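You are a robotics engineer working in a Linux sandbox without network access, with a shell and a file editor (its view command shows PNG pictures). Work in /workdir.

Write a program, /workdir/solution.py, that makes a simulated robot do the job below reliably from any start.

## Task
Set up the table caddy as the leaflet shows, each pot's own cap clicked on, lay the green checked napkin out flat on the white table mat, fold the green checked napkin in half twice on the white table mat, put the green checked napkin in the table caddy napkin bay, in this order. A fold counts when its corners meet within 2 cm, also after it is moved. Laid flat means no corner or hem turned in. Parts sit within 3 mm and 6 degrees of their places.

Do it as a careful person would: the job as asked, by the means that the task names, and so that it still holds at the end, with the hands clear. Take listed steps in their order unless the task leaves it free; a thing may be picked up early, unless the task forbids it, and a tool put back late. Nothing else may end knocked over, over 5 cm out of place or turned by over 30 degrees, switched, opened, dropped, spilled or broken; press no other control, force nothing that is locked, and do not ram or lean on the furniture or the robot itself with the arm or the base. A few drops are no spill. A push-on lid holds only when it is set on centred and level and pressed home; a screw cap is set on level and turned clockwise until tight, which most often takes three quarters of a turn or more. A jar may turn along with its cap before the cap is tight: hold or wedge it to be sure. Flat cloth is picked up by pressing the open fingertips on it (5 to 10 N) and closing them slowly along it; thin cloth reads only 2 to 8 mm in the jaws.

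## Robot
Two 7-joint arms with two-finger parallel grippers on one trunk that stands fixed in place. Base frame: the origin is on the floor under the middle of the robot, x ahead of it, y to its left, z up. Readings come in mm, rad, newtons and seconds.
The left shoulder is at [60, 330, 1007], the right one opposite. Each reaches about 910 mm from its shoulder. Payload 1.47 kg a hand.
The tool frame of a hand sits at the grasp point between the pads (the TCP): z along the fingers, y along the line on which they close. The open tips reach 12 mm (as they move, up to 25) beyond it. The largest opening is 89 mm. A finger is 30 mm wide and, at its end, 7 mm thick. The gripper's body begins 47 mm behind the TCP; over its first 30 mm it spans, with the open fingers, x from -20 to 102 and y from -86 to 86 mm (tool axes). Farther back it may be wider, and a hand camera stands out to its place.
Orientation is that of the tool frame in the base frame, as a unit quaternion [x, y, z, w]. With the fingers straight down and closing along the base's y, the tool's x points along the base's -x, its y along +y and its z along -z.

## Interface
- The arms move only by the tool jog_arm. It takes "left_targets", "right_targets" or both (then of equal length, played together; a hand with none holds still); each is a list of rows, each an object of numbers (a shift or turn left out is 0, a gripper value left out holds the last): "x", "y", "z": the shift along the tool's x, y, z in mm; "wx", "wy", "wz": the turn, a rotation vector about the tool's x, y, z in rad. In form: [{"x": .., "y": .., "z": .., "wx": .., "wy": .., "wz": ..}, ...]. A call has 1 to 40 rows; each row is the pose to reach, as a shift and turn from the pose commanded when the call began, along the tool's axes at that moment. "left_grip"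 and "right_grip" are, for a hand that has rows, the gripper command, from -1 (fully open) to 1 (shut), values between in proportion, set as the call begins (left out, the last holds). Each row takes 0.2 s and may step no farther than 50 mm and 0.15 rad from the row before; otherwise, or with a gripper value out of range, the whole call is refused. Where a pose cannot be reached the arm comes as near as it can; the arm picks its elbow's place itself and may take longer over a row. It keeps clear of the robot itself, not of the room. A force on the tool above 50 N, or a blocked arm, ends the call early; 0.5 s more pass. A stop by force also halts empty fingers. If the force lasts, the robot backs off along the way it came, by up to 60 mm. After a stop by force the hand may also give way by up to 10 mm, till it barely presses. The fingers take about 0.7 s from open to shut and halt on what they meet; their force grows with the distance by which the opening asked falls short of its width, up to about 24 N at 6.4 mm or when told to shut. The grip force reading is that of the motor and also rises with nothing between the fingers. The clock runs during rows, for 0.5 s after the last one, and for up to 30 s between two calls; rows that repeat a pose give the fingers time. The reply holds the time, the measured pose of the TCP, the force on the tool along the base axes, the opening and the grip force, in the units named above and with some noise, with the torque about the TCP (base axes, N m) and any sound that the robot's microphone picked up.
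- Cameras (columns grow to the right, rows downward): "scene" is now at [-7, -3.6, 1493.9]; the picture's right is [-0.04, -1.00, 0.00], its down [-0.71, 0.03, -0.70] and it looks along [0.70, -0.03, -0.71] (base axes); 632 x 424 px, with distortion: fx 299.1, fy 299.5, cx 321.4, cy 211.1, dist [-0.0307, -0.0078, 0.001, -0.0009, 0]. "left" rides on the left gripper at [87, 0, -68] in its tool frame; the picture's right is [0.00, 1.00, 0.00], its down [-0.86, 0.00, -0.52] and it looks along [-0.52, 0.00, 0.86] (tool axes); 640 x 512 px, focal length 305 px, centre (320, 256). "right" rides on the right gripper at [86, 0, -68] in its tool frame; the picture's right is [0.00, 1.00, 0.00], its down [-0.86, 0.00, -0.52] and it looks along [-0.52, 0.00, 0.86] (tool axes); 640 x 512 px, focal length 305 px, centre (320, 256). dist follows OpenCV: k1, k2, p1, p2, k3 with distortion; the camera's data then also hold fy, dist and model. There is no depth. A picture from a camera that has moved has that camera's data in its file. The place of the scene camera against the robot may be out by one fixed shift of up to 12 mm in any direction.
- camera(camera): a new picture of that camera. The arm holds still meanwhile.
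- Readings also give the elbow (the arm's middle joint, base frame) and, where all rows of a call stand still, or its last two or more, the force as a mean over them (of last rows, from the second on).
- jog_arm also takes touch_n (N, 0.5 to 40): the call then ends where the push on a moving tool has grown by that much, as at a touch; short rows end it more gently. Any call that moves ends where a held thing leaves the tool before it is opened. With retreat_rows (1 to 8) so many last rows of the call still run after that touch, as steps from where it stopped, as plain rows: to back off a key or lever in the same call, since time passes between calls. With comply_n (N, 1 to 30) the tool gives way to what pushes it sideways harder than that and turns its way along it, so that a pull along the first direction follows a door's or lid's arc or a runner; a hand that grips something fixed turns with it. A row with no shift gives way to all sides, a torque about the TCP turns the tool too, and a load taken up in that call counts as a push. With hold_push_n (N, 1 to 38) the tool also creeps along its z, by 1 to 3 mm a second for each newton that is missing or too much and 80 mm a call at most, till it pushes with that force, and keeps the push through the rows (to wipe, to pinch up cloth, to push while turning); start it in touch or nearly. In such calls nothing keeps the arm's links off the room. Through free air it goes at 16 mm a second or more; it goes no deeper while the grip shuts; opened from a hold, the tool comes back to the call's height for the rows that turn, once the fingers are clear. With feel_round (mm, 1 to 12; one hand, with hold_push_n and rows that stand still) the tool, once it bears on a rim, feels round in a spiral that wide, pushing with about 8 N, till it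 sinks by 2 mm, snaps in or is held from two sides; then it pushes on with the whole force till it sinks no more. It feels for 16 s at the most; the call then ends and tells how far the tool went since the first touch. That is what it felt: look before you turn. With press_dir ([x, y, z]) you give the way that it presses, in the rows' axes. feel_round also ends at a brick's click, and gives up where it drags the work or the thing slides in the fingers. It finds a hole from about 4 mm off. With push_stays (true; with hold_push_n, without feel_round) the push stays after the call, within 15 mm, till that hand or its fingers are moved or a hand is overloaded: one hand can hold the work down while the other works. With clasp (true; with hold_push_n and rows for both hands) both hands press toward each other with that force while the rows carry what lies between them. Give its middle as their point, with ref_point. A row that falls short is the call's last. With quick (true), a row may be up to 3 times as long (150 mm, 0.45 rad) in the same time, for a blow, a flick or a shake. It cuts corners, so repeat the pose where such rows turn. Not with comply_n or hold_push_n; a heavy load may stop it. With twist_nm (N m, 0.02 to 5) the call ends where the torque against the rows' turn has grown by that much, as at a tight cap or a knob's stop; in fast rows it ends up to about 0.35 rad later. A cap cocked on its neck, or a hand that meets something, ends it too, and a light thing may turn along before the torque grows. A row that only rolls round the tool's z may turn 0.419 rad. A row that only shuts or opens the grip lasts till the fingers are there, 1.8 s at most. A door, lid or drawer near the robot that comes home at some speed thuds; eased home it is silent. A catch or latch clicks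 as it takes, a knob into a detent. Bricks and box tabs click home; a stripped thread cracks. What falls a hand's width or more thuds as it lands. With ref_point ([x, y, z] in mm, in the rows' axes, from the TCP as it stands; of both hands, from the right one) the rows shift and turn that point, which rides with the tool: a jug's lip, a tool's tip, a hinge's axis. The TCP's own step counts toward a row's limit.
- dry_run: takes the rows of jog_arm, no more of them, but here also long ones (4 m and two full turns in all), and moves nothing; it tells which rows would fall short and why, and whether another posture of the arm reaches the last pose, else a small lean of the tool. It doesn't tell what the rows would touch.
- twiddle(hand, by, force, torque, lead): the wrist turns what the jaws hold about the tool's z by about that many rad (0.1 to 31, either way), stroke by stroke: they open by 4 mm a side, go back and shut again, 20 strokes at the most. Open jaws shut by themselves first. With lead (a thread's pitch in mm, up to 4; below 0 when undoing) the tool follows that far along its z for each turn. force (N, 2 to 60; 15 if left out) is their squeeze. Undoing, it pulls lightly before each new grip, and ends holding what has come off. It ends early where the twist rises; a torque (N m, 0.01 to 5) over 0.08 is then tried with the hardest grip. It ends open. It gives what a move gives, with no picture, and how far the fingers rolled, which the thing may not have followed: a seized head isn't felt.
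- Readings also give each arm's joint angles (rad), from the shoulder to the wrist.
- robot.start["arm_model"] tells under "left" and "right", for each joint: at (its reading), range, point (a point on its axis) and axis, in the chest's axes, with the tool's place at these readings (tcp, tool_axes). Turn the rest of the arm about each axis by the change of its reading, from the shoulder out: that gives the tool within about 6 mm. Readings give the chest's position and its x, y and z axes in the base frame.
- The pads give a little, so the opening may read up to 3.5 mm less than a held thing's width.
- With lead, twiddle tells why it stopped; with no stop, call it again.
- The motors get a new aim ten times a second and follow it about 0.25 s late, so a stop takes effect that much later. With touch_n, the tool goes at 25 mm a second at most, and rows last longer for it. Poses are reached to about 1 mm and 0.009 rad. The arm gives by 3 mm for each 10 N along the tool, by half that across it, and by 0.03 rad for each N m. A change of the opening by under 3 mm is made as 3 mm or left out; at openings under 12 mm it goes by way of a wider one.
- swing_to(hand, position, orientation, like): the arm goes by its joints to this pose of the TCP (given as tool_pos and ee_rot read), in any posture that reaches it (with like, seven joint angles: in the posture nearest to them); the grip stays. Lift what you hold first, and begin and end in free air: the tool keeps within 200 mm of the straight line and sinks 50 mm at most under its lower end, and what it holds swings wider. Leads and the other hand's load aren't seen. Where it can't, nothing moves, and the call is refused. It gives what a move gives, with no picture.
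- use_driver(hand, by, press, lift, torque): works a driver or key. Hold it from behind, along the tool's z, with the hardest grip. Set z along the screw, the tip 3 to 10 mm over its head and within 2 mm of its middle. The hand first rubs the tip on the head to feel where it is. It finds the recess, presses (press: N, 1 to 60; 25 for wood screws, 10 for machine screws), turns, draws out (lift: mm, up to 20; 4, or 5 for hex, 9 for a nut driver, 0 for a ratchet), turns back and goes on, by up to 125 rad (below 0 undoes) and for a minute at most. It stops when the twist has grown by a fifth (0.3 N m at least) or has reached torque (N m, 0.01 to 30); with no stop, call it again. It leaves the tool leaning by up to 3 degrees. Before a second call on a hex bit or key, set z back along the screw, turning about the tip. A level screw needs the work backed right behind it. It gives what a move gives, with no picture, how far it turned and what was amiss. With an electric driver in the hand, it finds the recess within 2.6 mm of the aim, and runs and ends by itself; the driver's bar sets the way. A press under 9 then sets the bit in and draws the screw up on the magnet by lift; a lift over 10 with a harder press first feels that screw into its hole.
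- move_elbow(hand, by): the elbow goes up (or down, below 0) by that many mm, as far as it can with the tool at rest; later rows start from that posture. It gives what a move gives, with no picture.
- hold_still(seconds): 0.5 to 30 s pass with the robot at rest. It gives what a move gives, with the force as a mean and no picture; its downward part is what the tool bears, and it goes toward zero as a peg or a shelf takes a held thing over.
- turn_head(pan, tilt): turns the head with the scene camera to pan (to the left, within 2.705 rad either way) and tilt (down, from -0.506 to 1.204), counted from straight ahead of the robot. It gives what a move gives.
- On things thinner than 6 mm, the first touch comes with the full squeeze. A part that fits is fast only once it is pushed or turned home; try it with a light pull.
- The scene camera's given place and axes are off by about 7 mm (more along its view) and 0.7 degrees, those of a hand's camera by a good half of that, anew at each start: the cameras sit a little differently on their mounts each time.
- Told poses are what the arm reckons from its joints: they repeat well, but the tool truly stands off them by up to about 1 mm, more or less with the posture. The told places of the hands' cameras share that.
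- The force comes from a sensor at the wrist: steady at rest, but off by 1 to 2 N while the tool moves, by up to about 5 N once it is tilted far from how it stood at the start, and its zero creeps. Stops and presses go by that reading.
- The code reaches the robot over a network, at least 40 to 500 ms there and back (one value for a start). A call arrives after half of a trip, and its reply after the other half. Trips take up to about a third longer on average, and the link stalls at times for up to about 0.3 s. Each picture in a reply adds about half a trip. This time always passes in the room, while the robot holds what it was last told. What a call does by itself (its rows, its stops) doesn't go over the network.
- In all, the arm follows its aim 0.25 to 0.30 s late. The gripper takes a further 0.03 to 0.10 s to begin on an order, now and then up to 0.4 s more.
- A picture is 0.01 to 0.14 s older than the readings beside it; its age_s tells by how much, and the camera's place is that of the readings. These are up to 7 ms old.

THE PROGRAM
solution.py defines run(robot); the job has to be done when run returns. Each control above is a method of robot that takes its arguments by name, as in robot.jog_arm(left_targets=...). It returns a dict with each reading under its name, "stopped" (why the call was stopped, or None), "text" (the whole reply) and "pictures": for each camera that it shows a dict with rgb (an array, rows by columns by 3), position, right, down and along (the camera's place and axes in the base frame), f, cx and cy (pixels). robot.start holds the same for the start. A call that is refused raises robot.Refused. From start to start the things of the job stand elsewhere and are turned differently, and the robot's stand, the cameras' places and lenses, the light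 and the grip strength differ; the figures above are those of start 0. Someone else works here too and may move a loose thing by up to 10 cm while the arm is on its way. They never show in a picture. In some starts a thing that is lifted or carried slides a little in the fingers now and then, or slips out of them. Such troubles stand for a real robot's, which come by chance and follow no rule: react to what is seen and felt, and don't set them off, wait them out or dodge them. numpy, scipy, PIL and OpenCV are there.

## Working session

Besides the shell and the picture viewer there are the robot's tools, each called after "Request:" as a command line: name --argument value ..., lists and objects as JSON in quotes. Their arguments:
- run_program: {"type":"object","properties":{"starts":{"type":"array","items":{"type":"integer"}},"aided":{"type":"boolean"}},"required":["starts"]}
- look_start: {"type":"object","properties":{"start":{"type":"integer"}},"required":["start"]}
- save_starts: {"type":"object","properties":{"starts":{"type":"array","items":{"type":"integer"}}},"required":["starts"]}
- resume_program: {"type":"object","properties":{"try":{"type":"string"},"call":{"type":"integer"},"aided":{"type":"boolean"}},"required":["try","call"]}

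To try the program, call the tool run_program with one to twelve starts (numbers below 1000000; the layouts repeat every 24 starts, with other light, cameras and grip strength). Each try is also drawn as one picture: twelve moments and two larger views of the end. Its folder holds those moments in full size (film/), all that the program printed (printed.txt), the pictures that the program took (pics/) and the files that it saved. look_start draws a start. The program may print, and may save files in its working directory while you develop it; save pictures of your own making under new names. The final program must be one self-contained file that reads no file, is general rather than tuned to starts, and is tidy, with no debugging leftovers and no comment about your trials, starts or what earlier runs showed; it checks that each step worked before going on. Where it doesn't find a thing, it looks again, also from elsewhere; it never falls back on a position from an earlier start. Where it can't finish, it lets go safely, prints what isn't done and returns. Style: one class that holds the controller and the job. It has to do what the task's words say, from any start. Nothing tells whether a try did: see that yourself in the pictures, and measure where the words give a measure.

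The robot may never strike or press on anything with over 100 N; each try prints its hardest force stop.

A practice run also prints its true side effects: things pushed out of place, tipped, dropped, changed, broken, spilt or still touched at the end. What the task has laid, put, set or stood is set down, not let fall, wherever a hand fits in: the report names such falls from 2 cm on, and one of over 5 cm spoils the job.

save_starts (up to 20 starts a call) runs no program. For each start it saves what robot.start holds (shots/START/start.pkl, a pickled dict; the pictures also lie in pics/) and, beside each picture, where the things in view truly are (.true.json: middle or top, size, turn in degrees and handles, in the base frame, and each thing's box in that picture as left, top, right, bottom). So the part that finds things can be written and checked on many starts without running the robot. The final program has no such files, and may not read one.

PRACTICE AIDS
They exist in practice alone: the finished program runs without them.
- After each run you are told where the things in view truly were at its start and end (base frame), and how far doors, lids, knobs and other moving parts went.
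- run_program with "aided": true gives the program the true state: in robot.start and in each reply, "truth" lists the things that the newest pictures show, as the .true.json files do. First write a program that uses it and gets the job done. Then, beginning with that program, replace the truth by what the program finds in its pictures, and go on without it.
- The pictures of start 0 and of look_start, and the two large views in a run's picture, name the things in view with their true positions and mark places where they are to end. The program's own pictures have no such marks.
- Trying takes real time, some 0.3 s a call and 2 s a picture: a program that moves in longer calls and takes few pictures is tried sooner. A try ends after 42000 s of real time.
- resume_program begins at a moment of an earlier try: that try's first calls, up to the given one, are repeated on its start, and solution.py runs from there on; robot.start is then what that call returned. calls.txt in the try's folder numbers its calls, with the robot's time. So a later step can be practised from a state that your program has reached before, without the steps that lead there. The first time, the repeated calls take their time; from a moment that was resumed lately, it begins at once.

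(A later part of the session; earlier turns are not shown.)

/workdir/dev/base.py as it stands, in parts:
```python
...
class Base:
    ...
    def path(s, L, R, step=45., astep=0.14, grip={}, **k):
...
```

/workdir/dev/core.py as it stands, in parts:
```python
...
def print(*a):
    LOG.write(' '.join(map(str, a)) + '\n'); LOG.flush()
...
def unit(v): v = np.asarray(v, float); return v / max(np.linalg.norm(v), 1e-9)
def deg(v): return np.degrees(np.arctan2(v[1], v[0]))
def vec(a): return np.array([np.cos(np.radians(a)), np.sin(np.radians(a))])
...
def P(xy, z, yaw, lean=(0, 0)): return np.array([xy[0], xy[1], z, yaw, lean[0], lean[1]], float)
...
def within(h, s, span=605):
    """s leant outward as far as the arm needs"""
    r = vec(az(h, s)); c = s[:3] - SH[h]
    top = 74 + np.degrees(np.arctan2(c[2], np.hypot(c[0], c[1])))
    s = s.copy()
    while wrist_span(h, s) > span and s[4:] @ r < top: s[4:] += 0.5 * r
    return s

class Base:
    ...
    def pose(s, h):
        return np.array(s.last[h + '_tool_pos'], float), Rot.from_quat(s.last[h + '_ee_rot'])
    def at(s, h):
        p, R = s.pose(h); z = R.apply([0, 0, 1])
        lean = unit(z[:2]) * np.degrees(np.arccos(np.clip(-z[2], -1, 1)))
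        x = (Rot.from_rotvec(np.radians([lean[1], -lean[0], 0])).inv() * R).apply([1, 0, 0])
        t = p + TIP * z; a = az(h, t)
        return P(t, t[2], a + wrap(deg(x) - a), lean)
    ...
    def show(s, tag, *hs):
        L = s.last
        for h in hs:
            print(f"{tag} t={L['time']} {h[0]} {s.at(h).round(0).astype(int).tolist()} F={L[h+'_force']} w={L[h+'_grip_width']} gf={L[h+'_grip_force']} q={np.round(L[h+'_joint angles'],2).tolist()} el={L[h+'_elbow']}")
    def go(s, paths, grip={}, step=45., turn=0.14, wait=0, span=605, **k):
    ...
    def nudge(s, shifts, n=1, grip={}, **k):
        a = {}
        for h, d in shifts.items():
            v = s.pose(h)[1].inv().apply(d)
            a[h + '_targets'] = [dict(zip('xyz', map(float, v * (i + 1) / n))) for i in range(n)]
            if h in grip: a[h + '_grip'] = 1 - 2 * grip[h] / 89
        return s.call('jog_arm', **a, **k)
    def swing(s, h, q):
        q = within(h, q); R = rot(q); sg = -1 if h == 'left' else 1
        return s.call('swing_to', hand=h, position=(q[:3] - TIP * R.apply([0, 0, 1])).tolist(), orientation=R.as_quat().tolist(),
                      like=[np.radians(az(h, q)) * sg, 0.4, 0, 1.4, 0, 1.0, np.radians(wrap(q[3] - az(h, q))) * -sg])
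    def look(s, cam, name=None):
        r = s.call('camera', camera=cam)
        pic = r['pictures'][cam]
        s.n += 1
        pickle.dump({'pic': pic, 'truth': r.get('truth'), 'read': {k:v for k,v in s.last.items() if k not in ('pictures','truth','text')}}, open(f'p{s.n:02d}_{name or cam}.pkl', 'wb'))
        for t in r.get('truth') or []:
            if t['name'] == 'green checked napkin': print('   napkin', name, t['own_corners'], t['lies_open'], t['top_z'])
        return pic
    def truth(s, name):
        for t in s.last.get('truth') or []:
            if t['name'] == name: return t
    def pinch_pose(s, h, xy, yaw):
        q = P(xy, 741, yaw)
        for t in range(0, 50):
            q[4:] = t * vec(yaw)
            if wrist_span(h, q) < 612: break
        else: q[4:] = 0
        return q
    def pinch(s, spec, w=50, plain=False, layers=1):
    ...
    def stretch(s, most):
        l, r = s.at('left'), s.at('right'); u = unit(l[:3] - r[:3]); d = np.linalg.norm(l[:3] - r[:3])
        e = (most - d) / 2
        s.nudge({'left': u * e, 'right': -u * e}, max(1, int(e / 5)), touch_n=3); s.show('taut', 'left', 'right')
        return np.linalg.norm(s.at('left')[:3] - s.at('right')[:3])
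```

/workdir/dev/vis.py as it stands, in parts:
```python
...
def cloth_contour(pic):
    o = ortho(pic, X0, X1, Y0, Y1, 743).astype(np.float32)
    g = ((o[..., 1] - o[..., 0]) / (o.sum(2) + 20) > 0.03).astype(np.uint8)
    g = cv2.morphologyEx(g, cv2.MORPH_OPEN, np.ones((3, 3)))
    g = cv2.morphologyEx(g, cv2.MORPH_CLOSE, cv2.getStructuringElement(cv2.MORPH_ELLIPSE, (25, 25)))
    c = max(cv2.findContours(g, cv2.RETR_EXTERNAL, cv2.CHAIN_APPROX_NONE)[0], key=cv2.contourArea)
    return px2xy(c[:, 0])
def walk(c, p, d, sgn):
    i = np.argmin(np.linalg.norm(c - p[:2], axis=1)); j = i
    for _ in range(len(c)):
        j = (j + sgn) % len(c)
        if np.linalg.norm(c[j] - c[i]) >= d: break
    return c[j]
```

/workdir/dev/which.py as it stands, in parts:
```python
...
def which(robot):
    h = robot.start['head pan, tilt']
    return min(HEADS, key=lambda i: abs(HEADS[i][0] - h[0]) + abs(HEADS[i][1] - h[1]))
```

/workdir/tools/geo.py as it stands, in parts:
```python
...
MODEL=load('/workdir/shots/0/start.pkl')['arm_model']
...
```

```bash
cd /workdir; cat dev/which.py dev/vis.py dev/e6.py; cat tools/geo.py tools/multi.py tools/logs.sh
```

```text
HEADS = {0: [-0.038, 0.794], 1: [-0.119, 0.7], 2: [0.047, 0.632], 3: [0.134, 0.689], 4: [-0.042, 0.796], 5: [-0.075, 0.789], 6: [0.012, 0.801], 7: [-0.023, 0.796], 8: [-0.01, 0.707], 9: [-0.152, 0.684], 10: [0.052, 0.646], 11: [0.002, 0.791], 12: [0.077, 0.686], 13: [0.012, 0.785], 14: [-0.033, 0.791], 15: [0.098, 0.771], 16: [-0.148, 0.74], 17: [-0.065, 0.805], 18: [-0.063, 0.796], 19: [0.002, 0.803], 20: [-0.068, 0.798], 21: [-0.002, 0.791], 22: [0.009, 0.789], 23: [-0.106, 0.819]}
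def which(robot):
    h = robot.start['head pan, tilt']
    return min(HEADS, key=lambda i: abs(HEADS[i][0] - h[0]) + abs(HEADS[i][1] - h[1]))
def ray(p,uv):
    uv=np.asarray(uv,float).reshape(-1,2)
    K=np.array([[p['f'],0,p['cx']],[0,p.get('fy',p['f']),p['cy']],[0,0,1]])
    n=cv2.undistortPoints(uv[:,None],K,np.array(p.get('dist',np.zeros(5)),float))[:,0]
    return n[:,:1]*np.array(p['right'])+n[:,1:]*np.array(p['down'])+np.array(p['along'])
def onz(p,uv,z):
    d=ray(p,uv); o=np.array(p['position']); return o+d*((z-o[2])/d[:,2:])
def proj(p,P):
    P=np.asarray(P,float); sh=P.shape[:-1]
    q=(P.reshape(-1,3)-p['position'])@np.array([p['right'],p['down'],p['along']]).T
    x,y=q[:,0]/q[:,2],q[:,1]/q[:,2]
    k1,k2,p1,p2,k3=p.get('dist',np.zeros(5)); r=x*x+y*y; k=1+r*(k1+r*(k2+r*k3))
    u=x*k+2*p1*x*y+p2*(r+2*x*x); v=y*k+p1*(r+2*y*y)+2*p2*x*y
    return np.stack([p['f']*u+p['cx'],p.get('fy',p['f'])*v+p['cy']],-1).reshape(*sh,2)
def ortho(p,x0,x1,y0,y1,z,s=1.):
    X,Y=np.meshgrid(np.arange(x1,x0,-1/s),np.arange(y1,y0,-1/s),indexing='ij')
    uv=proj(p,np.stack([X,Y,X*0+z],-1)).astype(np.float32)
    return cv2.remap(p['rgb'],uv[...,0],uv[...,1],cv2.INTER_CUBIC)
X0, X1, Y0, Y1 = 480, 980, -160, 540
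def px2xy(uv): uv = np.asarray(uv, float); return np.stack([X1 - uv[..., 1], Y1 - uv[..., 0]], -1)
def cloth_contour(pic):
    o = ortho(pic, X0, X1, Y0, Y1, 743).astype(np.float32)
    g = ((o[..., 1] - o[..., 0]) / (o.sum(2) + 20) > 0.03).astype(np.uint8)
    g = cv2.morphologyEx(g, cv2.MORPH_OPEN, np.ones((3, 3)))
    g = cv2.morphologyEx(g, cv2.MORPH_CLOSE, cv2.getStructuringElement(cv2.MORPH_ELLIPSE, (25, 25)))
    c = max(cv2.findContours(g, cv2.RETR_EXTERNAL, cv2.CHAIN_APPROX_NONE)[0], key=cv2.contourArea)
    return px2xy(c[:, 0])
def walk(c, p, d, sgn):
    i = np.argmin(np.linalg.norm(c - p[:2], axis=1)); j = i
    for _ in range(len(c)):
        j = (j + sgn) % len(c)
        if np.linalg.norm(c[j] - c[i]) >= d: break
    return c[j]
def U(q, dz): return q + [0, 0, dz, 0, 0, 0]
def run(robot):
    b = Base(robot); k = which(robot)
    plain = k % 2 == 1
    N = 'green checked napkin'
    b.swing('left', P((760, 320), 870, 0))
    b.swing('right', P((480, -330), 1000, 0))
    # A: across the left hem
    A = np.array([834, 322.]); hem = vec(172); inw = vec(262)
    b.pinch({'left': b.pinch_pose('left', A + 17 * hem + 10 * inw, -8)}, 50, plain)
    q = b.at('left')
    b.go({'left': [P((780, 290), 900, q[3]), P((660, -70), 1180, 65), P((660, -40), 1140, 65), P((660, 100), 1080, 65), P((660, 375), 770, 60)]}); b.show('kite', 'left')
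    b.go({'right': [P((660, 60), 960, 35, 28 * vec(35))]}, step=48)
    c = cloth_contour(b.look('right', 'kite'))
    C = np.array(b.truth(N)['own_corners'][1])
    sgn = max((1, -1), key=lambda s: walk(c, C, 70, s)[0])
    t = unit(walk(c, C, 90, sgn) - walk(c, C, 20, sgn)); n = np.array([-t[1], t[0]]); n *= np.sign(n @ (c.mean(0) - C[:2]))
    ln = 90
    while ln < 200 and abs((walk(c, C, ln + 10, sgn) - walk(c, C, 50, sgn)) @ n) < 12: ln += 10
    s = max(80, ln - 35)
    p = walk(c, C, s, sgn) + 12 * n
    print('C', C, 'P', p, 'n', n, 'hem', ln)
    b.pinch({'right': b.pinch_pose('right', p, deg(t))}, 50, plain)
    l, r = b.at('left'), b.at('right')
    def pair(x, z, ym, d, yl, yr, lean=(0, 0)): return P((x, ym + d / 2), z, yl, lean), P((x, ym - d / 2), z, yr, lean)
    def both(W, **kw): return b.go({'left': [w[0] for w in W], 'right': [w[1] for w in W]}, **kw)
    both([(U(l, 120) - [20, 0, 0, 0, 0, 0], U(r, 120) - [40, 0, 0, 0, 0, 0]), pair(570, 1070, 150, 290, 30, 10)])
    d = b.stretch(420) - 8; print('L', d)
    both([pair(470, 1070, 150, d, 30, 10), pair(480, 970, 150, d, 30, 10), pair(600, 890, 150, d, 30, 10), pair(790, 790, 150, d, 30, 10), pair(850, 760, 150, d, 30, 10)], step=38); b.show('mid', 'left', 'right')
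    r = b.at('right')
    b.go({'right': [r + [-25, -10, 60, 0, 0, 0], P((680, 100), 980, 35, 28 * vec(35))]}, {'right': 40}, wait=2, step=48)
    c = cloth_contour(b.look('right', 'mid'))
    K = np.array(b.truth(N)['own_corners'])
    A = K[3]; D = min(K[[0, 2]], key=lambda q: q[0])[:2]
    e = sorted([unit(walk(c, D, 110, s) - walk(c, D, 20, s)) for s in (1, -1)], key=lambda v: -v[1])
    hem = e[0]; inw = np.array([hem[1], -hem[0]])
    print('D', D, deg(hem))
    ins = (10, 10, 4, 4)[k % 4]
    b.pinch({'right': b.pinch_pose('right', D + 17 * hem + ins * inw, deg(hem))}, 50, plain)
    b.look('right', 'grip')
    l, r = b.at('left'), b.at('right')
    both([(U(l, 150) - [60, 20, 0, 0, 0, 0], U(r, 150) + [20, -60, 0, 0, 0, 0]), pair(650, 1085, 95, 270, 90, 90)])
    d = b.stretch(350) - 5; print('L', d)
    b.look('scene', 'hang')
    pr = lambda x, z, lean=(0, 0): pair(x, z, 95, d, 90, 90, lean)
    both([pr(915, 1085)], step=35); b.show('far', 'left', 'right')
    b.look('scene', 'far')
    ln = (35, 0)
    both([pr(912, 1060), pr(870, 1010), pr(640, 790, ln), pr(585, 752, ln)], step=30); b.show('laid', 'left', 'right')
    b.look('scene', 'laid')
    both([pr(545, 790, ln), pr(520, 870, ln)], grip={'left': 16, 'right': 16}, wait=2, step=25)
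    both([(P((560, 330), 980, 0), P((700, 50), 1000, 30, 28 * vec(30)))], grip={'right': 89}, step=48)
    b.look('right', 'flat')
    # fold 1
    K = np.array(b.truth(N)['own_corners'])[:, :2]
    o = np.argsort(K[:, 0]); nl, nr = sorted(o[:2], key=lambda i: -K[i, 1]); fl, fr = sorted(o[2:], key=lambda i: -K[i, 1])
    hem = unit(K[nl] - K[nr]); inw = np.array([hem[1], -hem[0]])
    b.pinch({'left': b.pinch_pose('left', K[nl] - 17 * hem + ins * inw, deg(hem)), 'right': b.pinch_pose('right', K[nr] + 17 * hem + ins * inw, deg(hem))}, 50, plain)
    l, r = b.at('left'), b.at('right'); d = np.linalg.norm(l[:2] - r[:2]) - 2; ym = (l[1] + r[1]) / 2
    pr = lambda x, z, lean=(0, 0): pair(x, z, ym, d, 90, 90, lean)
    both([pr(520, 780), pr(425, 800)], step=30)
    b.look('scene', 'drag')
    K = np.array(b.truth(N)['own_corners'])[:, :2]
    xe = (K[fl, 0] + K[fr, 0]) / 2; ym = (K[fl, 1] + K[fr, 1]) / 2; xf = xe - 170
    tab = 25; rad = 170 - tab
    W = [pr(xf + rad * np.cos(a), 745 + rad * 0.92 * np.sin(a)) for a in np.radians([135, 110, 90, 70, 50, 30, 15])] + [pr(xe - tab, 752)]
    both(W, step=30, span=630); b.show('over', 'left', 'right')
    b.look('scene', 'over')
    sw = (45, 45, 45, 45, 30, 30, 30, 30, 0, 0, 0, 0)[k % 12]
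    both([pr(xe - tab + sw, 751), pr(xe - tab + sw, 850)], grip={'left': 14, 'right': 14}, wait=2, step=15 if sw else 30, span=630)
    both([(P((560, 330), 980, 0), P((640, 70), 980, 30, 28 * vec(30)))], grip={'right': 89}, step=48)
    b.look('right', 'fold')
import numpy as np, cv2, pickle, json
from scipy.spatial.transform import Rotation as Rot
def ray(p,uv):
    uv=np.asarray(uv,float).reshape(-1,2)
    K=np.array([[p['f'],0,p['cx']],[0,p.get('fy',p['f']),p['cy']],[0,0,1]])
    n=cv2.undistortPoints(uv[:,None],K,np.array(p.get('dist',np.zeros(5)),float))[:,0]
    return n[:,:1]*np.array(p['right'])+n[:,1:]*np.array(p['down'])+np.array(p['along'])
def onz(p,uv,z):
    d=ray(p,uv); o=np.array(p['position']); return o+d*((z-o[2])/d[:,2:])
def proj(p,P):
    P=np.asarray(P,float); sh=P.shape[:-1]
    q=(P.reshape(-1,3)-p['position'])@np.array([p['right'],p['down'],p['along']]).T
    x,y=q[:,0]/q[:,2],q[:,1]/q[:,2]
    k1,k2,p1,p2,k3=p.get('dist',np.zeros(5)); r=x*x+y*y; k=1+r*(k1+r*(k2+r*k3))
    u=x*k+2*p1*x*y+p2*(r+2*x*x); v=y*k+p1*(r+2*y*y)+2*p2*x*y
    return np.stack([p['f']*u+p['cx'],p.get('fy',p['f'])*v+p['cy']],-1).reshape(*sh,2)
def ortho(p,x0,x1,y0,y1,z,s=1.):
    X,Y=np.meshgrid(np.arange(x1,x0,-1/s),np.arange(y1,y0,-1/s),indexing='ij')
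    uv=proj(p,np.stack([X,Y,X*0+z],-1)).astype(np.float32)
    return cv2.remap(p['rgb'],uv[...,0],uv[...,1],cv2.INTER_CUBIC)
def load(n): return pickle.load(open(n,'rb'))
def loadpic(n):
    p=json.load(open(n[:-4]+'.json')); p={k:(np.array(v) if isinstance(v,list) else v) for k,v in p.items()}
    p['rgb']=cv2.imread(n)[:,:,::-1].copy(); return p
MODEL=load('/workdir/shots/0/start.pkl')['arm_model']
def fk(h,q,model=MODEL):
    m=model[h]; R=np.eye(3); t=np.zeros(3); pts=[]; ax=[]
    for i in range(7):
        a=np.array(m['axis'][i]); a=a/np.linalg.norm(a); p=np.array(m['point'][i])
        pts.append(R@p+t); ax.append(R@a)
        Ri=Rot.from_rotvec(a*(q[i]-m['at'][i])).as_matrix()
        t=R@(p-Ri@p)+t; R=R@Ri
    o=np.array([0,0,1007.])
    return R@m['tcp']+t+o, R@np.array(m['tool_axes']).T, np.array(pts)+o, np.array(ax)
import sys,glob,pickle,cv2,numpy as np,re
sys.path.insert(0,'/workdir/tools')
from geo import *
# multi.py run cols scale mode idx...   (mode: raw | ortho) rows=idx, cols=starts
run=sys.argv[1]; cols=int(sys.argv[2]); sc=float(sys.argv[3]); mode=sys.argv[4]
a=run.split('_')
ds=sorted(glob.glob(f'/workdir/runs/{int(a[0]):03d}_*'),key=lambda d:int(re.findall(r'\d+',d)[-1]))
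if len(a)>1: ds=[d for d in ds if d.split('start')[-1] in a[1:]]
ims=[]
for key in sys.argv[5:]:
  for d in ds:
    fs=sorted(glob.glob(d+'/p[0-9]*.pkl'),key=lambda f:int(re.findall(r'/p(\d+)',f)[-1]))
    if key.lstrip('-').isdigit(): sel=[fs[int(key)-(int(key)>0)]] if abs(int(key))<=len(fs) else []
    elif key.endswith('$'): sel=[f for f in fs if key[:-1] in f.split('/')[-1]][-1:]
    else: sel=[f for f in fs if key in f.split('/')[-1]]
    for f in sel:
        D=pickle.load(open(f,'rb'))
        if mode!='raw':
            box=(490,950,-130,450) if mode=='ortho' else tuple(map(int,mode.split(',')))
            c=ortho(D['pic'],*box,743,sc)[:,:,::-1].copy()
            for t in D.get('truth') or []:
                for i,q in enumerate(t.get('own_corners',[])):
                    uv=(int((box[3]-q[1])*sc),int((box[1]-q[0])*sc)); cv2.circle(c,uv,3,(0,0,255),-1); cv2.putText(c,str(i),uv,0,0.5,(0,0,255),1)
        else:
            im=D['pic']['rgb'][:,:,::-1]
            c=np.zeros((512,640,3),np.uint8); c[:im.shape[0],:im.shape[1]]=im
            c=cv2.resize(c,None,fx=sc,fy=sc,interpolation=cv2.INTER_CUBIC if sc>1 else cv2.INTER_AREA)
        cv2.putText(c,d.split('start')[-1]+' '+f.split('/')[-1][:-4],(4,16),0,0.55,(0,255,255),1); ims.append(c)
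while len(ims)%cols: ims.append(ims[0]*0)
cv2.imwrite('/workdir/view/a.png',np.vstack([np.hstack(ims[i:i+cols]) for i in range(0,len(ims),cols)]))
# logs.sh RUN pattern
for d in $(ls -dv /workdir/runs/$(printf %03d $1)_*); do echo "== ${d##*start}"; grep -E "$2" $d/log.txt | sed -E 's/ q=.*//; s/ \([0-9]+s\)//; s/\.0([],])/\1/g' | cut -c1-${3:-170}; done
```

```bash
cd /workdir; python3 tools/multi.py 9_0_1_3_4_5_8 3 1.0 500,950,-130,330 flat; cp view/a.png view/b.png; python3 tools/multi.py 9_0_3 4 0.65 raw hang far laid flat; bash tools/logs.sh 9 'napkin (hang|far|laid|flat)' 220 | head -40
```

```text
== 0
   napkin hang [[650, -75, 1084], [657, -35, 783], [622, 254, 822], [650, 262, 1078]] 0.07 1110.0
   napkin far [[919, -70, 1082], [951, -45, 798], [904, 256, 826], [922, 259, 1082]] 0.16 1102.0
   napkin laid [[585, -71, 751], [887, -38, 741], [849, 265, 741], [590, 260, 745]] 0.87 773.0
   napkin flat [[587, -70, 741], [887, -38, 741], [849, 265, 741], [585, 259, 741]] 0.88 757.0
== 1
   napkin hang [[650, -75, 1083], [670, -31, 786], [622, 243, 822], [650, 260, 1078]] 0.08 1112.0
   napkin far [[921, -71, 1081], [941, -39, 802], [885, 264, 835], [922, 259, 1081]] 0.12 1104.0
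   napkin laid [[587, -72, 751], [886, -38, 741], [812, 278, 741], [588, 258, 747]] 0.85 775.0
   napkin flat [[578, -71, 741], [886, -38, 741], [812, 278, 741], [577, 258, 741]] 0.86 757.0
== 2
   napkin hang [[650, -70, 1079], [664, -26, 779], [625, 230, 823], [650, 252, 1077]] 0.09 1112.0
   napkin far [[922, -63, 1079], [902, -51, 801], [894, 265, 835], [922, 249, 1081]] 0.12 1103.0
   napkin laid [[587, -68, 751], [888, -37, 741], [843, 261, 741], [590, 252, 746]] 0.87 774.0
   napkin flat [[576, -70, 741], [888, -37, 741], [843, 261, 741], [575, 255, 741]] 0.88 759.0
== 3
   napkin hang [[649, -71, 1083], [648, -32, 789], [638, 249, 820], [650, 259, 1076]] 0.08 1111.0
   napkin far [[921, -69, 1080], [938, -45, 805], [933, 272, 834], [921, 255, 1082]] 0.15 1106.0
   napkin laid [[587, -67, 749], [887, -30, 741], [815, 287, 742], [590, 256, 745]] 0.85 774.0
   napkin flat [[577, -68, 741], [887, -30, 741], [815, 287, 742], [578, 260, 741]] 0.87 760.0
== 4
   napkin hang [[649, -75, 1083], [656, -35, 783], [625, 243, 821], [650, 255, 1077]] 0.1 1111.0
   napkin far [[919, -73, 1080], [915, -53, 800], [887, 262, 836], [922, 253, 1080]] 0.11 1101.0
   napkin laid [[585, -71, 752], [886, -40, 741], [844, 284, 741], [590, 253, 746]] 0.86 775.0
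   napkin flat [[585, -70, 741], [886, -40, 741], [844, 284, 741], [580, 255, 741]] 0.87 757.0
== 5
   napkin hang [[650, -72, 1083], [659, -61, 780], [629, 253, 795], [650, 264, 1066]] 0.08 1098.0
   napkin far [[919, -70, 1079], [947, -73, 796], [907, 247, 800], [922, 259, 1068]] 0.11 1094.0
   napkin laid [[584, -71, 752], [888, -64, 743], [872, 263, 741], [597, 261, 740]] 0.88 765.0
   napkin flat [[585, -70, 741], [888, -64, 743], [872, 263, 741], [602, 258, 741]] 0.89 756.0
== 8
   napkin hang [[651, -74, 1083], [672, -37, 784], [633, 247, 819], [650, 256, 1078]] 0.09 1110.0
   napkin far [[920, -70, 1080], [960, -47, 799], [897, 253, 828], [921, 254, 1080]] 0.13 1105.0
   napkin laid [[587, -69, 751], [890, -38, 742], [847, 290, 741], [589, 252, 745]] 0.86 774.0
   napkin flat [[587, -70, 741], [890, -38, 742], [847, 290, 741], [581, 258, 741]] 0.88 757.0
== 9
   napkin hang [[649, -68, 1081], [658, -33, 785], [623, 248, 821], [651, 260, 1078]] 0.09 1110.0
   napkin far [[921, -65, 1079], [912, -45, 800], [878, 267, 838], [923, 257, 1081]] 0.11 1101.0
   napkin laid [[587, -67, 746], [887, -35, 741], [841, 290, 741], [588, 257, 746]] 0.86 773.0
   napkin flat [[587, -67, 741], [887, -35, 741], [841, 290, 741], [579, 260, 741]] 0.88 756.0
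```

View /workdir/view/b.png

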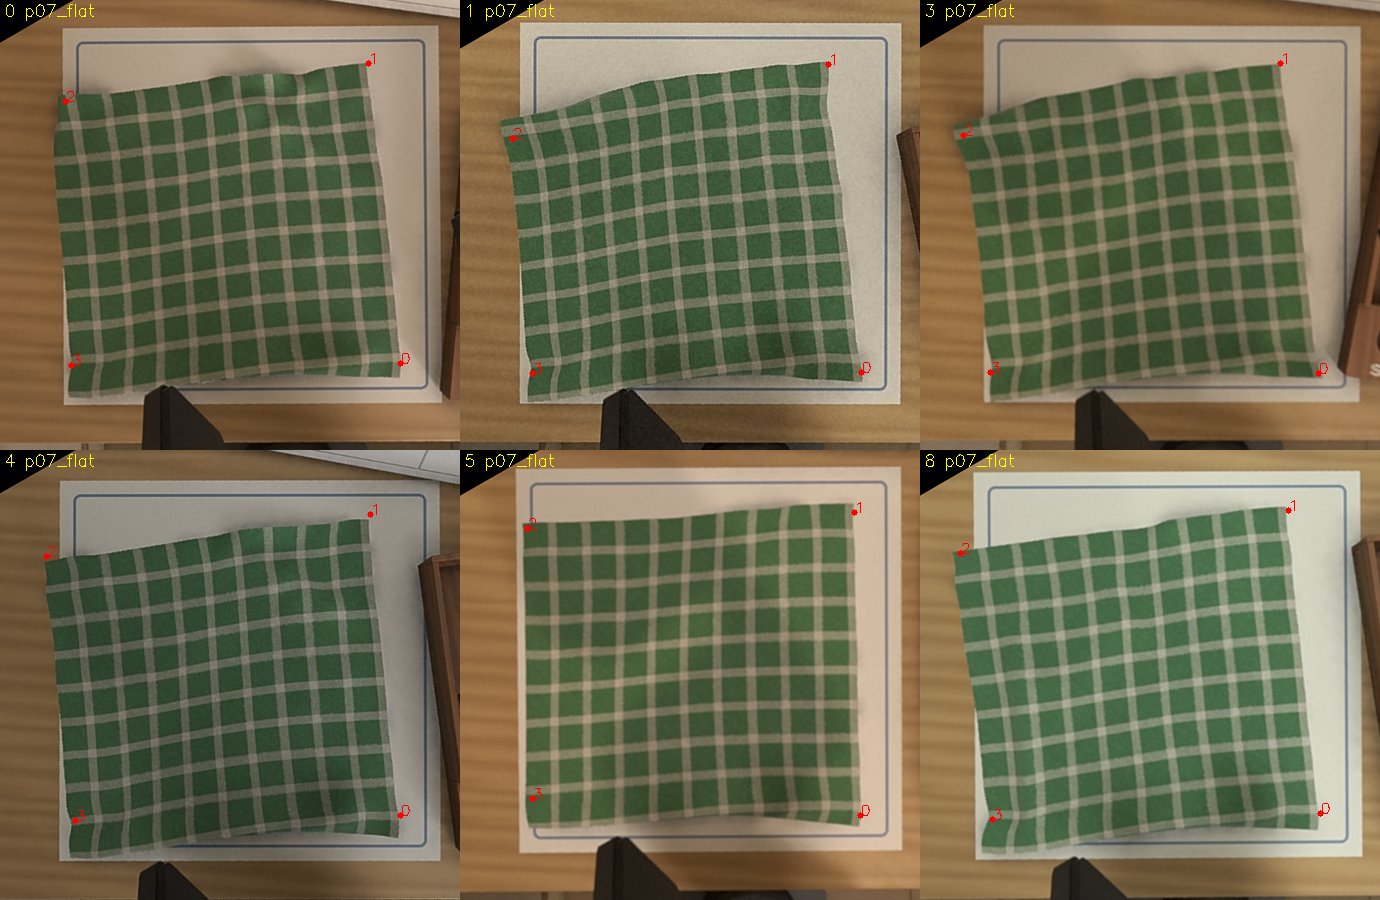

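View /workdir/view/a.png

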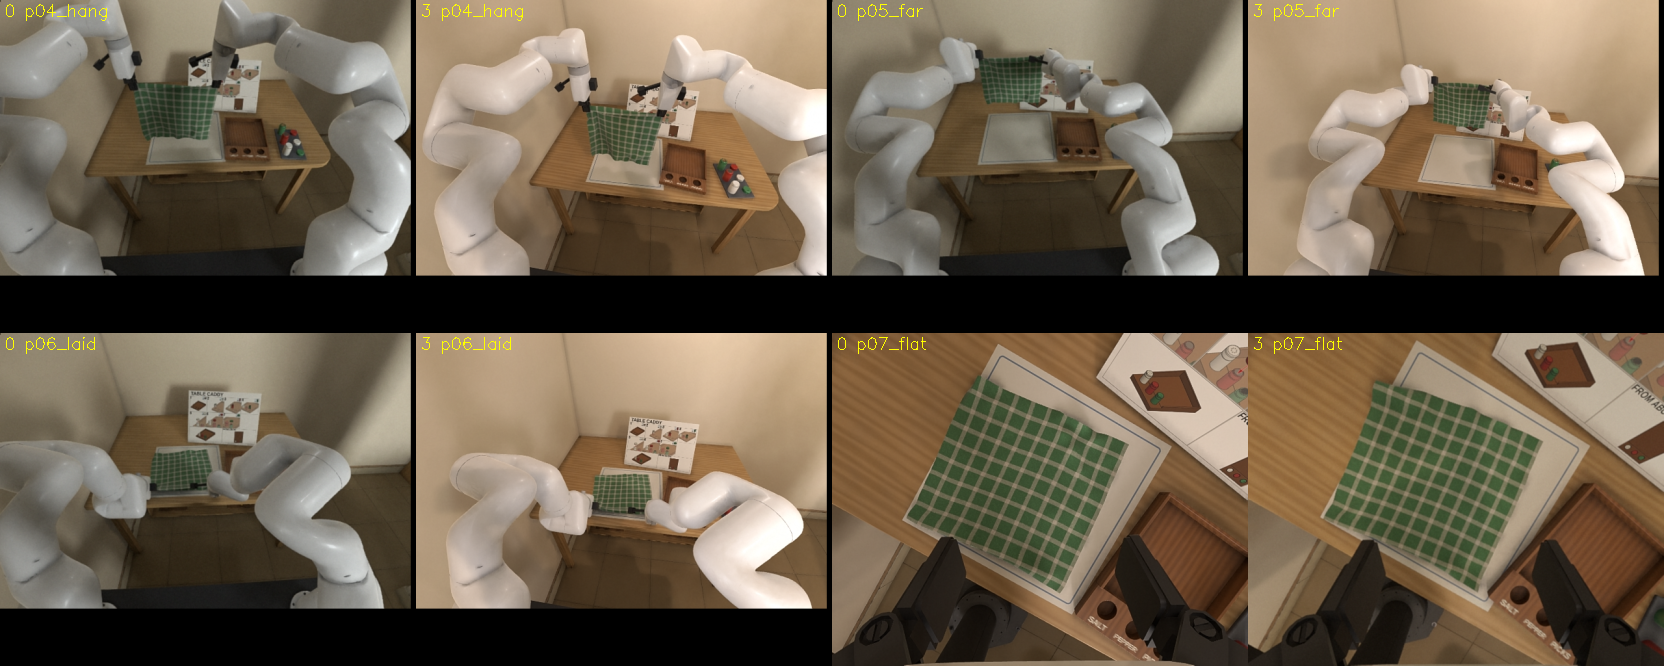

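```bash
cd /workdir
grep -E "^(held|kite|taut|mid|far|laid|over|touch).* l \[|forearm|blocked" runs/009_start1/log.txt | sed -E 's/F=.*q=/q=/' | cut -c1-170; echo; grep -E "^(held|kite|taut|mid|far|laid|over).* r \[" runs/009_start1/log.txt | sed -E 's/F=.*q=/q=/' | cut -c1-170; grep -l forearm runs/009*/log.txt; python3 -c "
import sys; sys.path.insert(0,'tools')
from geo import *
np.set_printoptions(precision=2,suppress=True)
for h in MODEL:
  for k,v in MODEL[h].items(): print(h,k,np.array(v).tolist())
"
```

```text
touch t=11.4 l [816, 314, 744, -8, 16, -2] q=[-0.01, 1.05, 0.03, 1.1, 0.02, 0.71, -0.15] el=[340.1, 331.1, 1107.1]
held t=18.1 l [817, 314, 758, -8, 16, -2] q=[-0.01, 1.02, 0.03, 1.11, 0.02, 0.72, -0.15] el=[338.0, 330.0, 1113.8]
kite t=25.1 l [659, 374, 770, 60, 0, 0] q=[0.07, 0.65, -0.17, 1.65, 0.14, 0.86, 0.89] el=[279.1, 324.1, 1209.1]
taut t=42.2 l [570, 302, 1070, 30, 0, 0] q=[0.15, 0.12, -0.11, 1.53, 0.02, 1.49, 0.57] el=[147.1, 322.1, 1290.9]
mid t=47.0 l [851, 300, 762, 30, 26, -1] q=[0.08, 1.05, -0.06, 1.14, 0.08, 0.5, 0.52] el=[340.1, 312.1, 1107.0]
taut t=65.9 l [650, 248, 1085, 90, 5, -1] q=[0.32, 0.39, -0.27, 1.16, 0.11, 1.52, 1.64] el=[214.1, 292.9, 1258.9]
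far t=68.8 l [916, 247, 1085, 90, 60, -6] q=[0.21, 0.75, -0.16, 1.13, 0.27, 0.22, 1.49] el=[294.9, 288.9, 1184.8]
laid t=73.9 l [584, 246, 752, 90, 35, 0] q=[0.45, 0.45, -0.19, 2.5, 0.24, -0.4, 1.62] el=[220.1, 264.0, 1249.1]
touch t=87.4 l [589, 241, 741, 90, 0, 0] q=[2.67, -0.65, -2.46, 1.94, -0.58, 0.76, 2.13] el=[262.2, 395.0, 1216.1]
held t=94.2 l [589, 241, 756, 90, 0, 0] q=[2.65, -0.62, -2.43, 1.95, -0.56, 0.78, 2.11] el=[255.0, 394.9, 1221.9]
over t=101.0 l [642, 297, 753, 90, 0, 0] q=[2.63, -0.75, -2.46, 1.73, -0.59, 0.87, 2.0] el=[276.0, 413.8, 1193.1]

held t=38.5 r [656, 86, 757, 10, 10, 2] q=[0.6, 1.0, 0.06, 1.12, -0.17, 0.87, 0.55] el=[285.0, -173.0, 1121.7]
taut t=42.2 r [571, -2, 1070, 10, 4, 3] q=[0.5, 0.4, 0.1, 1.18, -0.04, 1.47, 0.42] el=[200.0, -247.9, 1257.1]
mid t=47.0 r [851, 3, 765, 11, 53, 23] q=[0.39, 1.29, -0.02, 1.09, -0.11, -0.26, 0.33] el=[333.9, -218.1, 1038.1]
held t=60.6 r [613, 138, 755, 45, 6, 6] q=[0.6, 1.02, 0.18, 1.08, -0.17, 0.92, -0.02] el=[284.0, -166.8, 1115.0]
taut t=65.9 r [650, -59, 1086, 90, 14, 7] q=[0.19, 0.4, 0.33, 1.22, -0.13, 1.27, -1.08] el=[213.0, -282.9, 1258.1]
far t=68.8 r [916, -57, 1084, 90, 75, 24] q=[0.3, 0.99, -0.09, 0.97, -0.36, -0.21, -0.85] el=[323.2, -253.1, 1124.0]
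laid t=73.9 r [586, -55, 752, 90, 35, 0] q=[1.11, 0.63, -0.68, 2.13, -0.92, -0.04, -0.01] el=[180.9, -161.0, 1220.0]
held t=94.2 r [589, -53, 754, 90, 0, 0] q=[0.67, 0.67, -0.22, 1.68, 0.19, 0.81, -1.21] el=[241.0, -201.0, 1205.0]
over t=101.0 r [642, 5, 752, 90, 0, 0] q=[0.64, 0.93, -0.19, 1.21, 0.18, 1.01, -1.14] el=[279.0, -178.2, 1139.8]
runs/009_start0/log.txt
runs/009_start10/log.txt
runs/009_start5/log.txt
runs/009_start8/log.txt
left at [1.0664, -0.40544, -0.39218, 2.07136, -0.1508, 1.44967, -2.41693]
left range [[-3.05433, 3.05433], [-2.02458, 2.05949], [-3.05433, 3.05433], [-0.05236, 3.15905], [-3.05433, 3.05433], [-1.65806, 3.10669], [-3.05433, 3.05433]]
left point [[60.0, 330.0, 0.0], [60.0, 330.0, 0.0], [4.1, 431.2, 269.2], [43.3, 401.8, 288.4], [313.2, 179.9, 322.9], [313.2, 179.9, 322.9], [370.2, 129.6, 225.9]]
left axis [[0.0, 0.0, -1.0], [0.8754, 0.4833, 0.0], [0.1906, -0.3453, -0.9189], [0.6392, 0.7542, -0.1508], [-0.7452, 0.6558, 0.1213], [0.6605, 0.7508, -0.0016], [0.0014, 0.001, 1.0]]
left slides [False, False, False, False, False, False, False]
left tcp [370.0, 129.5, 76.1]
left tool_axes [[-1.0, -0.0031, 0.0014], [-0.0031, 1.0, -0.001], [-0.0014, -0.001, -1.0]]
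right at [-0.22148, -0.32044, -0.55432, 2.05408, -0.1686, 1.36747, 2.42479]
right range [[-3.05433, 3.05433], [-2.02458, 2.05949], [-3.05433, 3.05433], [-0.05236, 3.15905], [-3.05433, 3.05433], [-1.65806, 3.10669], [-3.05433, 3.05433]]
right point [[60.0, -330.0, 0.0], [60.0, -330.0, 0.0], [-30.0, -309.7, 278.1], [5.2, -346.0, 292.1], [260.9, -586.6, 297.1], [260.9, -586.6, 297.1], [318.1, -636.4, 200.0]]
right axis [[0.0, 0.0, 1.0], [0.2197, 0.9756, 0.0], [-0.3073, 0.0692, 0.9491], [0.6741, 0.7198, 0.1658], [0.7375, -0.6438, -0.2038], [0.6578, 0.7532, 0.0015], [-0.0005, 0.0024, -1.0]]
right slides [False, False, False, False, False, False, False]
right tcp [318.1, -636.0, 50.2]
right tool_axes [[-1.0, 0.0011, 0.0005], [0.0011, 1.0, 0.0024], [-0.0005, 0.0024, -1.0]]
```

```bash
cd /workdir; cat > dev/e7.py <<'E'
def U(q, dz): return q + [0, 0, dz, 0, 0, 0]
def pair(x, z, ym, d, yl, yr, lean=(0, 0)): return P((x, ym + d / 2), z, yl, lean), P((x, ym - d / 2), z, yr, lean)
N = 'green checked napkin'
def survey(b, name, at=(680, 90)):
    b.swing('right', P(at, 990, 30, 28 * vec(30)))
    pic = b.look('right', name)
    return pic, np.array(b.truth(N)['own_corners'])[:, :2]
def order(K):
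    o = np.argsort(K[:, 0]); nl, nr = sorted(o[:2], key=lambda i: -K[i, 1]); fl, fr = sorted(o[2:], key=lambda i: -K[i, 1])
    return nl, nr, fl, fr
def slide(b, spec, force, hold=True):
    ends = [within(h, P(e, 741, 0), 612) for h, (a, e) in spec.items()]
    ln = max((q[4:] for q in ends), key=np.linalg.norm); yaw = deg(ln) if np.linalg.norm(ln) > 1 else 0
    dip = 15 * np.sin(np.radians(np.linalg.norm(ln)))
    b.go({h: [P(a, 830, yaw, ln), P(a, 741 + dip + 14, yaw, ln)] for h, (a, e) in spec.items()}, {h: 0 for h in spec}, step=48, span=640)
    for h in spec: b.nudge({h: [0, 0, -30]}, touch_n=3); b.show('touch', h)
    n = int(max(np.linalg.norm(e - a) for a, e in spec.values()) / 12) + 1
    kw = dict(hold_push_n=force, press_dir=b.pose(h)[1].inv().apply([0, 0, -1]).tolist()) if hold else {}
    b.nudge({h: [0, 0, 0 if hold else -1] for h in spec}, 2, **kw); b.show('press', *spec)
    b.nudge({h: [*(e - a), 0] for h, (a, e) in spec.items()}, n, **kw); b.show('slid', *spec)
    b.nudge({h: [0, 0, 90] for h in spec}, 3)
def ridge(b, spec, w, force, layers=1):
    dip = {h: 15 * np.sin(np.radians(np.hypot(*q[4:]))) for h, q in spec.items()}
    b.go({h: [U(q, 80), U(q, dip[h] + 12 + 5 * layers)] for h, q in spec.items()}, {h: w for h in spec}, step=48, span=640)
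    for h in spec:
        b.nudge({h: [0, 0, -40]}, touch_n=4); b.show('touch', h)
    for h in spec:
        d = b.pose(h)[1].inv().apply([0, 0, -1]).tolist()
        b.nudge({h: [0, 0, 0]}, 3, hold_push_n=force, press_dir=d)
        b.nudge({h: [0, 0, 0]}, 4, {h: 0}, hold_push_n=force, press_dir=d); b.show('shut', h)
    b.nudge({h: [0, 0, 15] for h in spec}, 1, {h: 0 for h in spec}); b.show('held', *spec)
def run(robot):
    b = Base(robot); k = which(robot)
    plain = True
    def both(W, **kw): return b.go({'left': [w[0] for w in W], 'right': [w[1] for w in W]}, **kw)
    b.swing('left', P((760, 320), 870, 0))
    b.swing('right', P((560, -330), 950, 0))
    A = np.array([834, 322.]); hem = vec(172); inw = vec(262)
    b.pinch({'left': b.pinch_pose('left', A + 17 * hem + (4, 10)[k % 2] * inw, -8)}, 44, plain)
    q = b.at('left')
    b.go({'left': [P((780, 290), 900, q[3]), P((660, -70), 1180, 65), P((660, -40), 1140, 65), P((660, 100), 1080, 65), P((660, 375), 770, 60)]}); b.show('kite', 'left')
    b.go({'right': [P((660, 60), 960, 35, 28 * vec(35))]}, step=48)
    c = cloth_contour(b.look('right', 'kite'))
    C = np.array(b.truth(N)['own_corners'][1])
    sgn = max((1, -1), key=lambda s: walk(c, C, 70, s)[0])
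    t = unit(walk(c, C, 90, sgn) - walk(c, C, 20, sgn)); n = np.array([-t[1], t[0]]); n *= np.sign(n @ (c.mean(0) - C[:2]))
    ln = 90
    while ln < 200 and abs((walk(c, C, ln + 10, sgn) - walk(c, C, 50, sgn)) @ n) < 12: ln += 10
    s = max(80, ln - 35)
    p = walk(c, C, s, sgn) + 12 * n
    b.pinch({'right': b.pinch_pose('right', p, deg(t))}, 50, plain)
    l, r = b.at('left'), b.at('right')
    both([(U(l, 120) - [20, 0, 0, 0, 0, 0], U(r, 120) - [40, 0, 0, 0, 0, 0]), pair(570, 1070, 150, 290, 30, 10)])
    d = b.stretch(420) - 8; print('L', d)
    both([pair(470, 1070, 150, d, 30, 10), pair(480, 970, 150, d, 30, 10), pair(600, 890, 150, d, 30, 10), pair(790, 790, 150, d, 30, 10), pair(850, 760, 150, d, 30, 10)], step=38)
    r = b.at('right')
    b.go({'right': [r + [-25, -10, 60, 0, 0, 0], P((680, 60), 980, 35, 28 * vec(35))]}, {'right': 40}, wait=2, step=48)
    c = cloth_contour(b.look('right', 'mid'))
    K = np.array(b.truth(N)['own_corners'])
    D = min(K[[0, 2]], key=lambda q: q[0])[:2]
    e = sorted([unit(walk(c, D, 110, s) - walk(c, D, 20, s)) for s in (1, -1)], key=lambda v: -v[1])
    hem = e[0]; inw = np.array([hem[1], -hem[0]])
    l = b.at('left')
    if D[1] > 170: b.go({'left': [l + [0, 0, 0, -30, 0, 0]]})
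    b.pinch({'right': b.pinch_pose('right', D + 17 * hem + 10 * inw, deg(hem))}, 44, plain)
    l, r = b.at('left'), b.at('right')
    both([(U(l, 150) - [60, 20, 0, 0, 0, 0], U(r, 150) + [20, -60, 0, 0, 0, 0]), pair(700, 1085, 100, 270, 90, 90)])
    d = b.stretch(350) - 5; print('L', d)
    pr = lambda x, z, lean=(0, 0): pair(x, z, 100, d, 90, 90, lean)
    xr = (490, 490, 530)[k % 3]; ln = (20, 0)
    both([pr(860, 1085), pr(858, 1050), pr(810, 990), pr(600, 790, ln), pr(xr, 756, ln)], step=30); b.show('laid', 'left', 'right')
    both([pr(xr - 35, 775, ln), pr(xr - 40, 860, ln), pr(xr + 60, 900, ln)], grip={'left': 30, 'right': 30}, wait=3, step=25)
    park = P((680, 400), 900, 0)
    b.swing('left', park)
    pic, K = survey(b, 'laid')
    nl, nr, fl, fr = order(K)
    u = unit(K[fl] - K[fr]); v = np.array([u[1], -u[0]])
    slide(b, {'left': (K[fl] - 25 * u - 25 * v, np.array([885 - 25, 100 + 168 - 25.])), 'right': (K[fr] + 25 * u - 25 * v, np.array([885 - 25, 100 - 168 + 25.]))}, (5, 8)[k % 2], k % 4 != 3)
    b.swing('left', park)
    pic, K = survey(b, 'flat')
    # fold 1
    nl, nr, fl, fr = order(K)
    ml, mr = (K[nl] + K[fl]) / 2, (K[nr] + K[fr]) / 2; u = unit(ml - mr)
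    ins = (18, 30)[k // 2 % 2]
    ridge(b, {'left': b.pinch_pose('left', ml - ins * u, deg(u)), 'right': b.pinch_pose('right', mr + ins * u, deg(u))}, (50, 50, 70, 36)[k % 4], 7)
    l, r = b.at('left'), b.at('right'); d = np.linalg.norm(l[:2] - r[:2])
    pr = lambda x, z, lean=(0, 0): pair(x, z, 100, d, 90, 90, lean)
    both([(U(l, 160), U(r, 160))], step=25, span=625)
    b.look('scene', 'hang1')
    ln = (30, 0)
    both([pr(800, 915), pr(790, 880), pr(680, 790, ln), pr(590, 750, ln)], step=25, span=625); b.show('laid1', 'left', 'right')
    both([pr(555, 775, ln), pr(545, 860, ln), pr(600, 900, ln)], grip={'left': 30, 'right': 30}, wait=3, step=25)
    b.swing('left', park)
    pic, K = survey(b, 'fold1', (620, 70))
    # fold 2
    l, r = (K[nl] + K[fl]) / 2, (K[nr] + K[fr]) / 2; u = unit(l - r); v = np.array([u[1], -u[0]]); m = (l + r) / 2
    back = (84, 84, 84, 84, 50, 50, 15, 15, 84, 84, 84, 84)[k % 12]
    w, f = ((50, 7), (50, 15), (75, 7), (75, 15), (50, 7), (75, 15), (50, 7), (75, 15), (50, 25), (50, 4), (36, 10), (88, 10))[k % 12]
    ridge(b, {'right': b.pinch_pose('right', m - back * v, deg(v))}, w, f, 2)
    r = b.at('right')
    b.go({'right': [U(r, 160)]}, step=25, span=625)
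    b.look('scene', 'hang2')
    ln = (0, 30); x = r[0]
    b.go({'right': [P((x, 150), 915, 0), P((x, 140), 880, 0), P((x, 30), 790, 0, ln), P((x, -40), 755, 0, ln)]}, step=25, span=625); b.show('laid2', 'right')
    b.go({'right': [P((x, -65), 785, 0, ln), P((x, -70), 880, 0, ln)]}, {'right': 36}, wait=3, step=25)
    pic, K = survey(b, 'fold2', (620, 20))
E
cat dev/core.py dev/which.py dev/vis.py dev/e7.py > solution.py; python3 -c "import ast;ast.parse(open('solution.py').read())"
```

```text
(no output)
```

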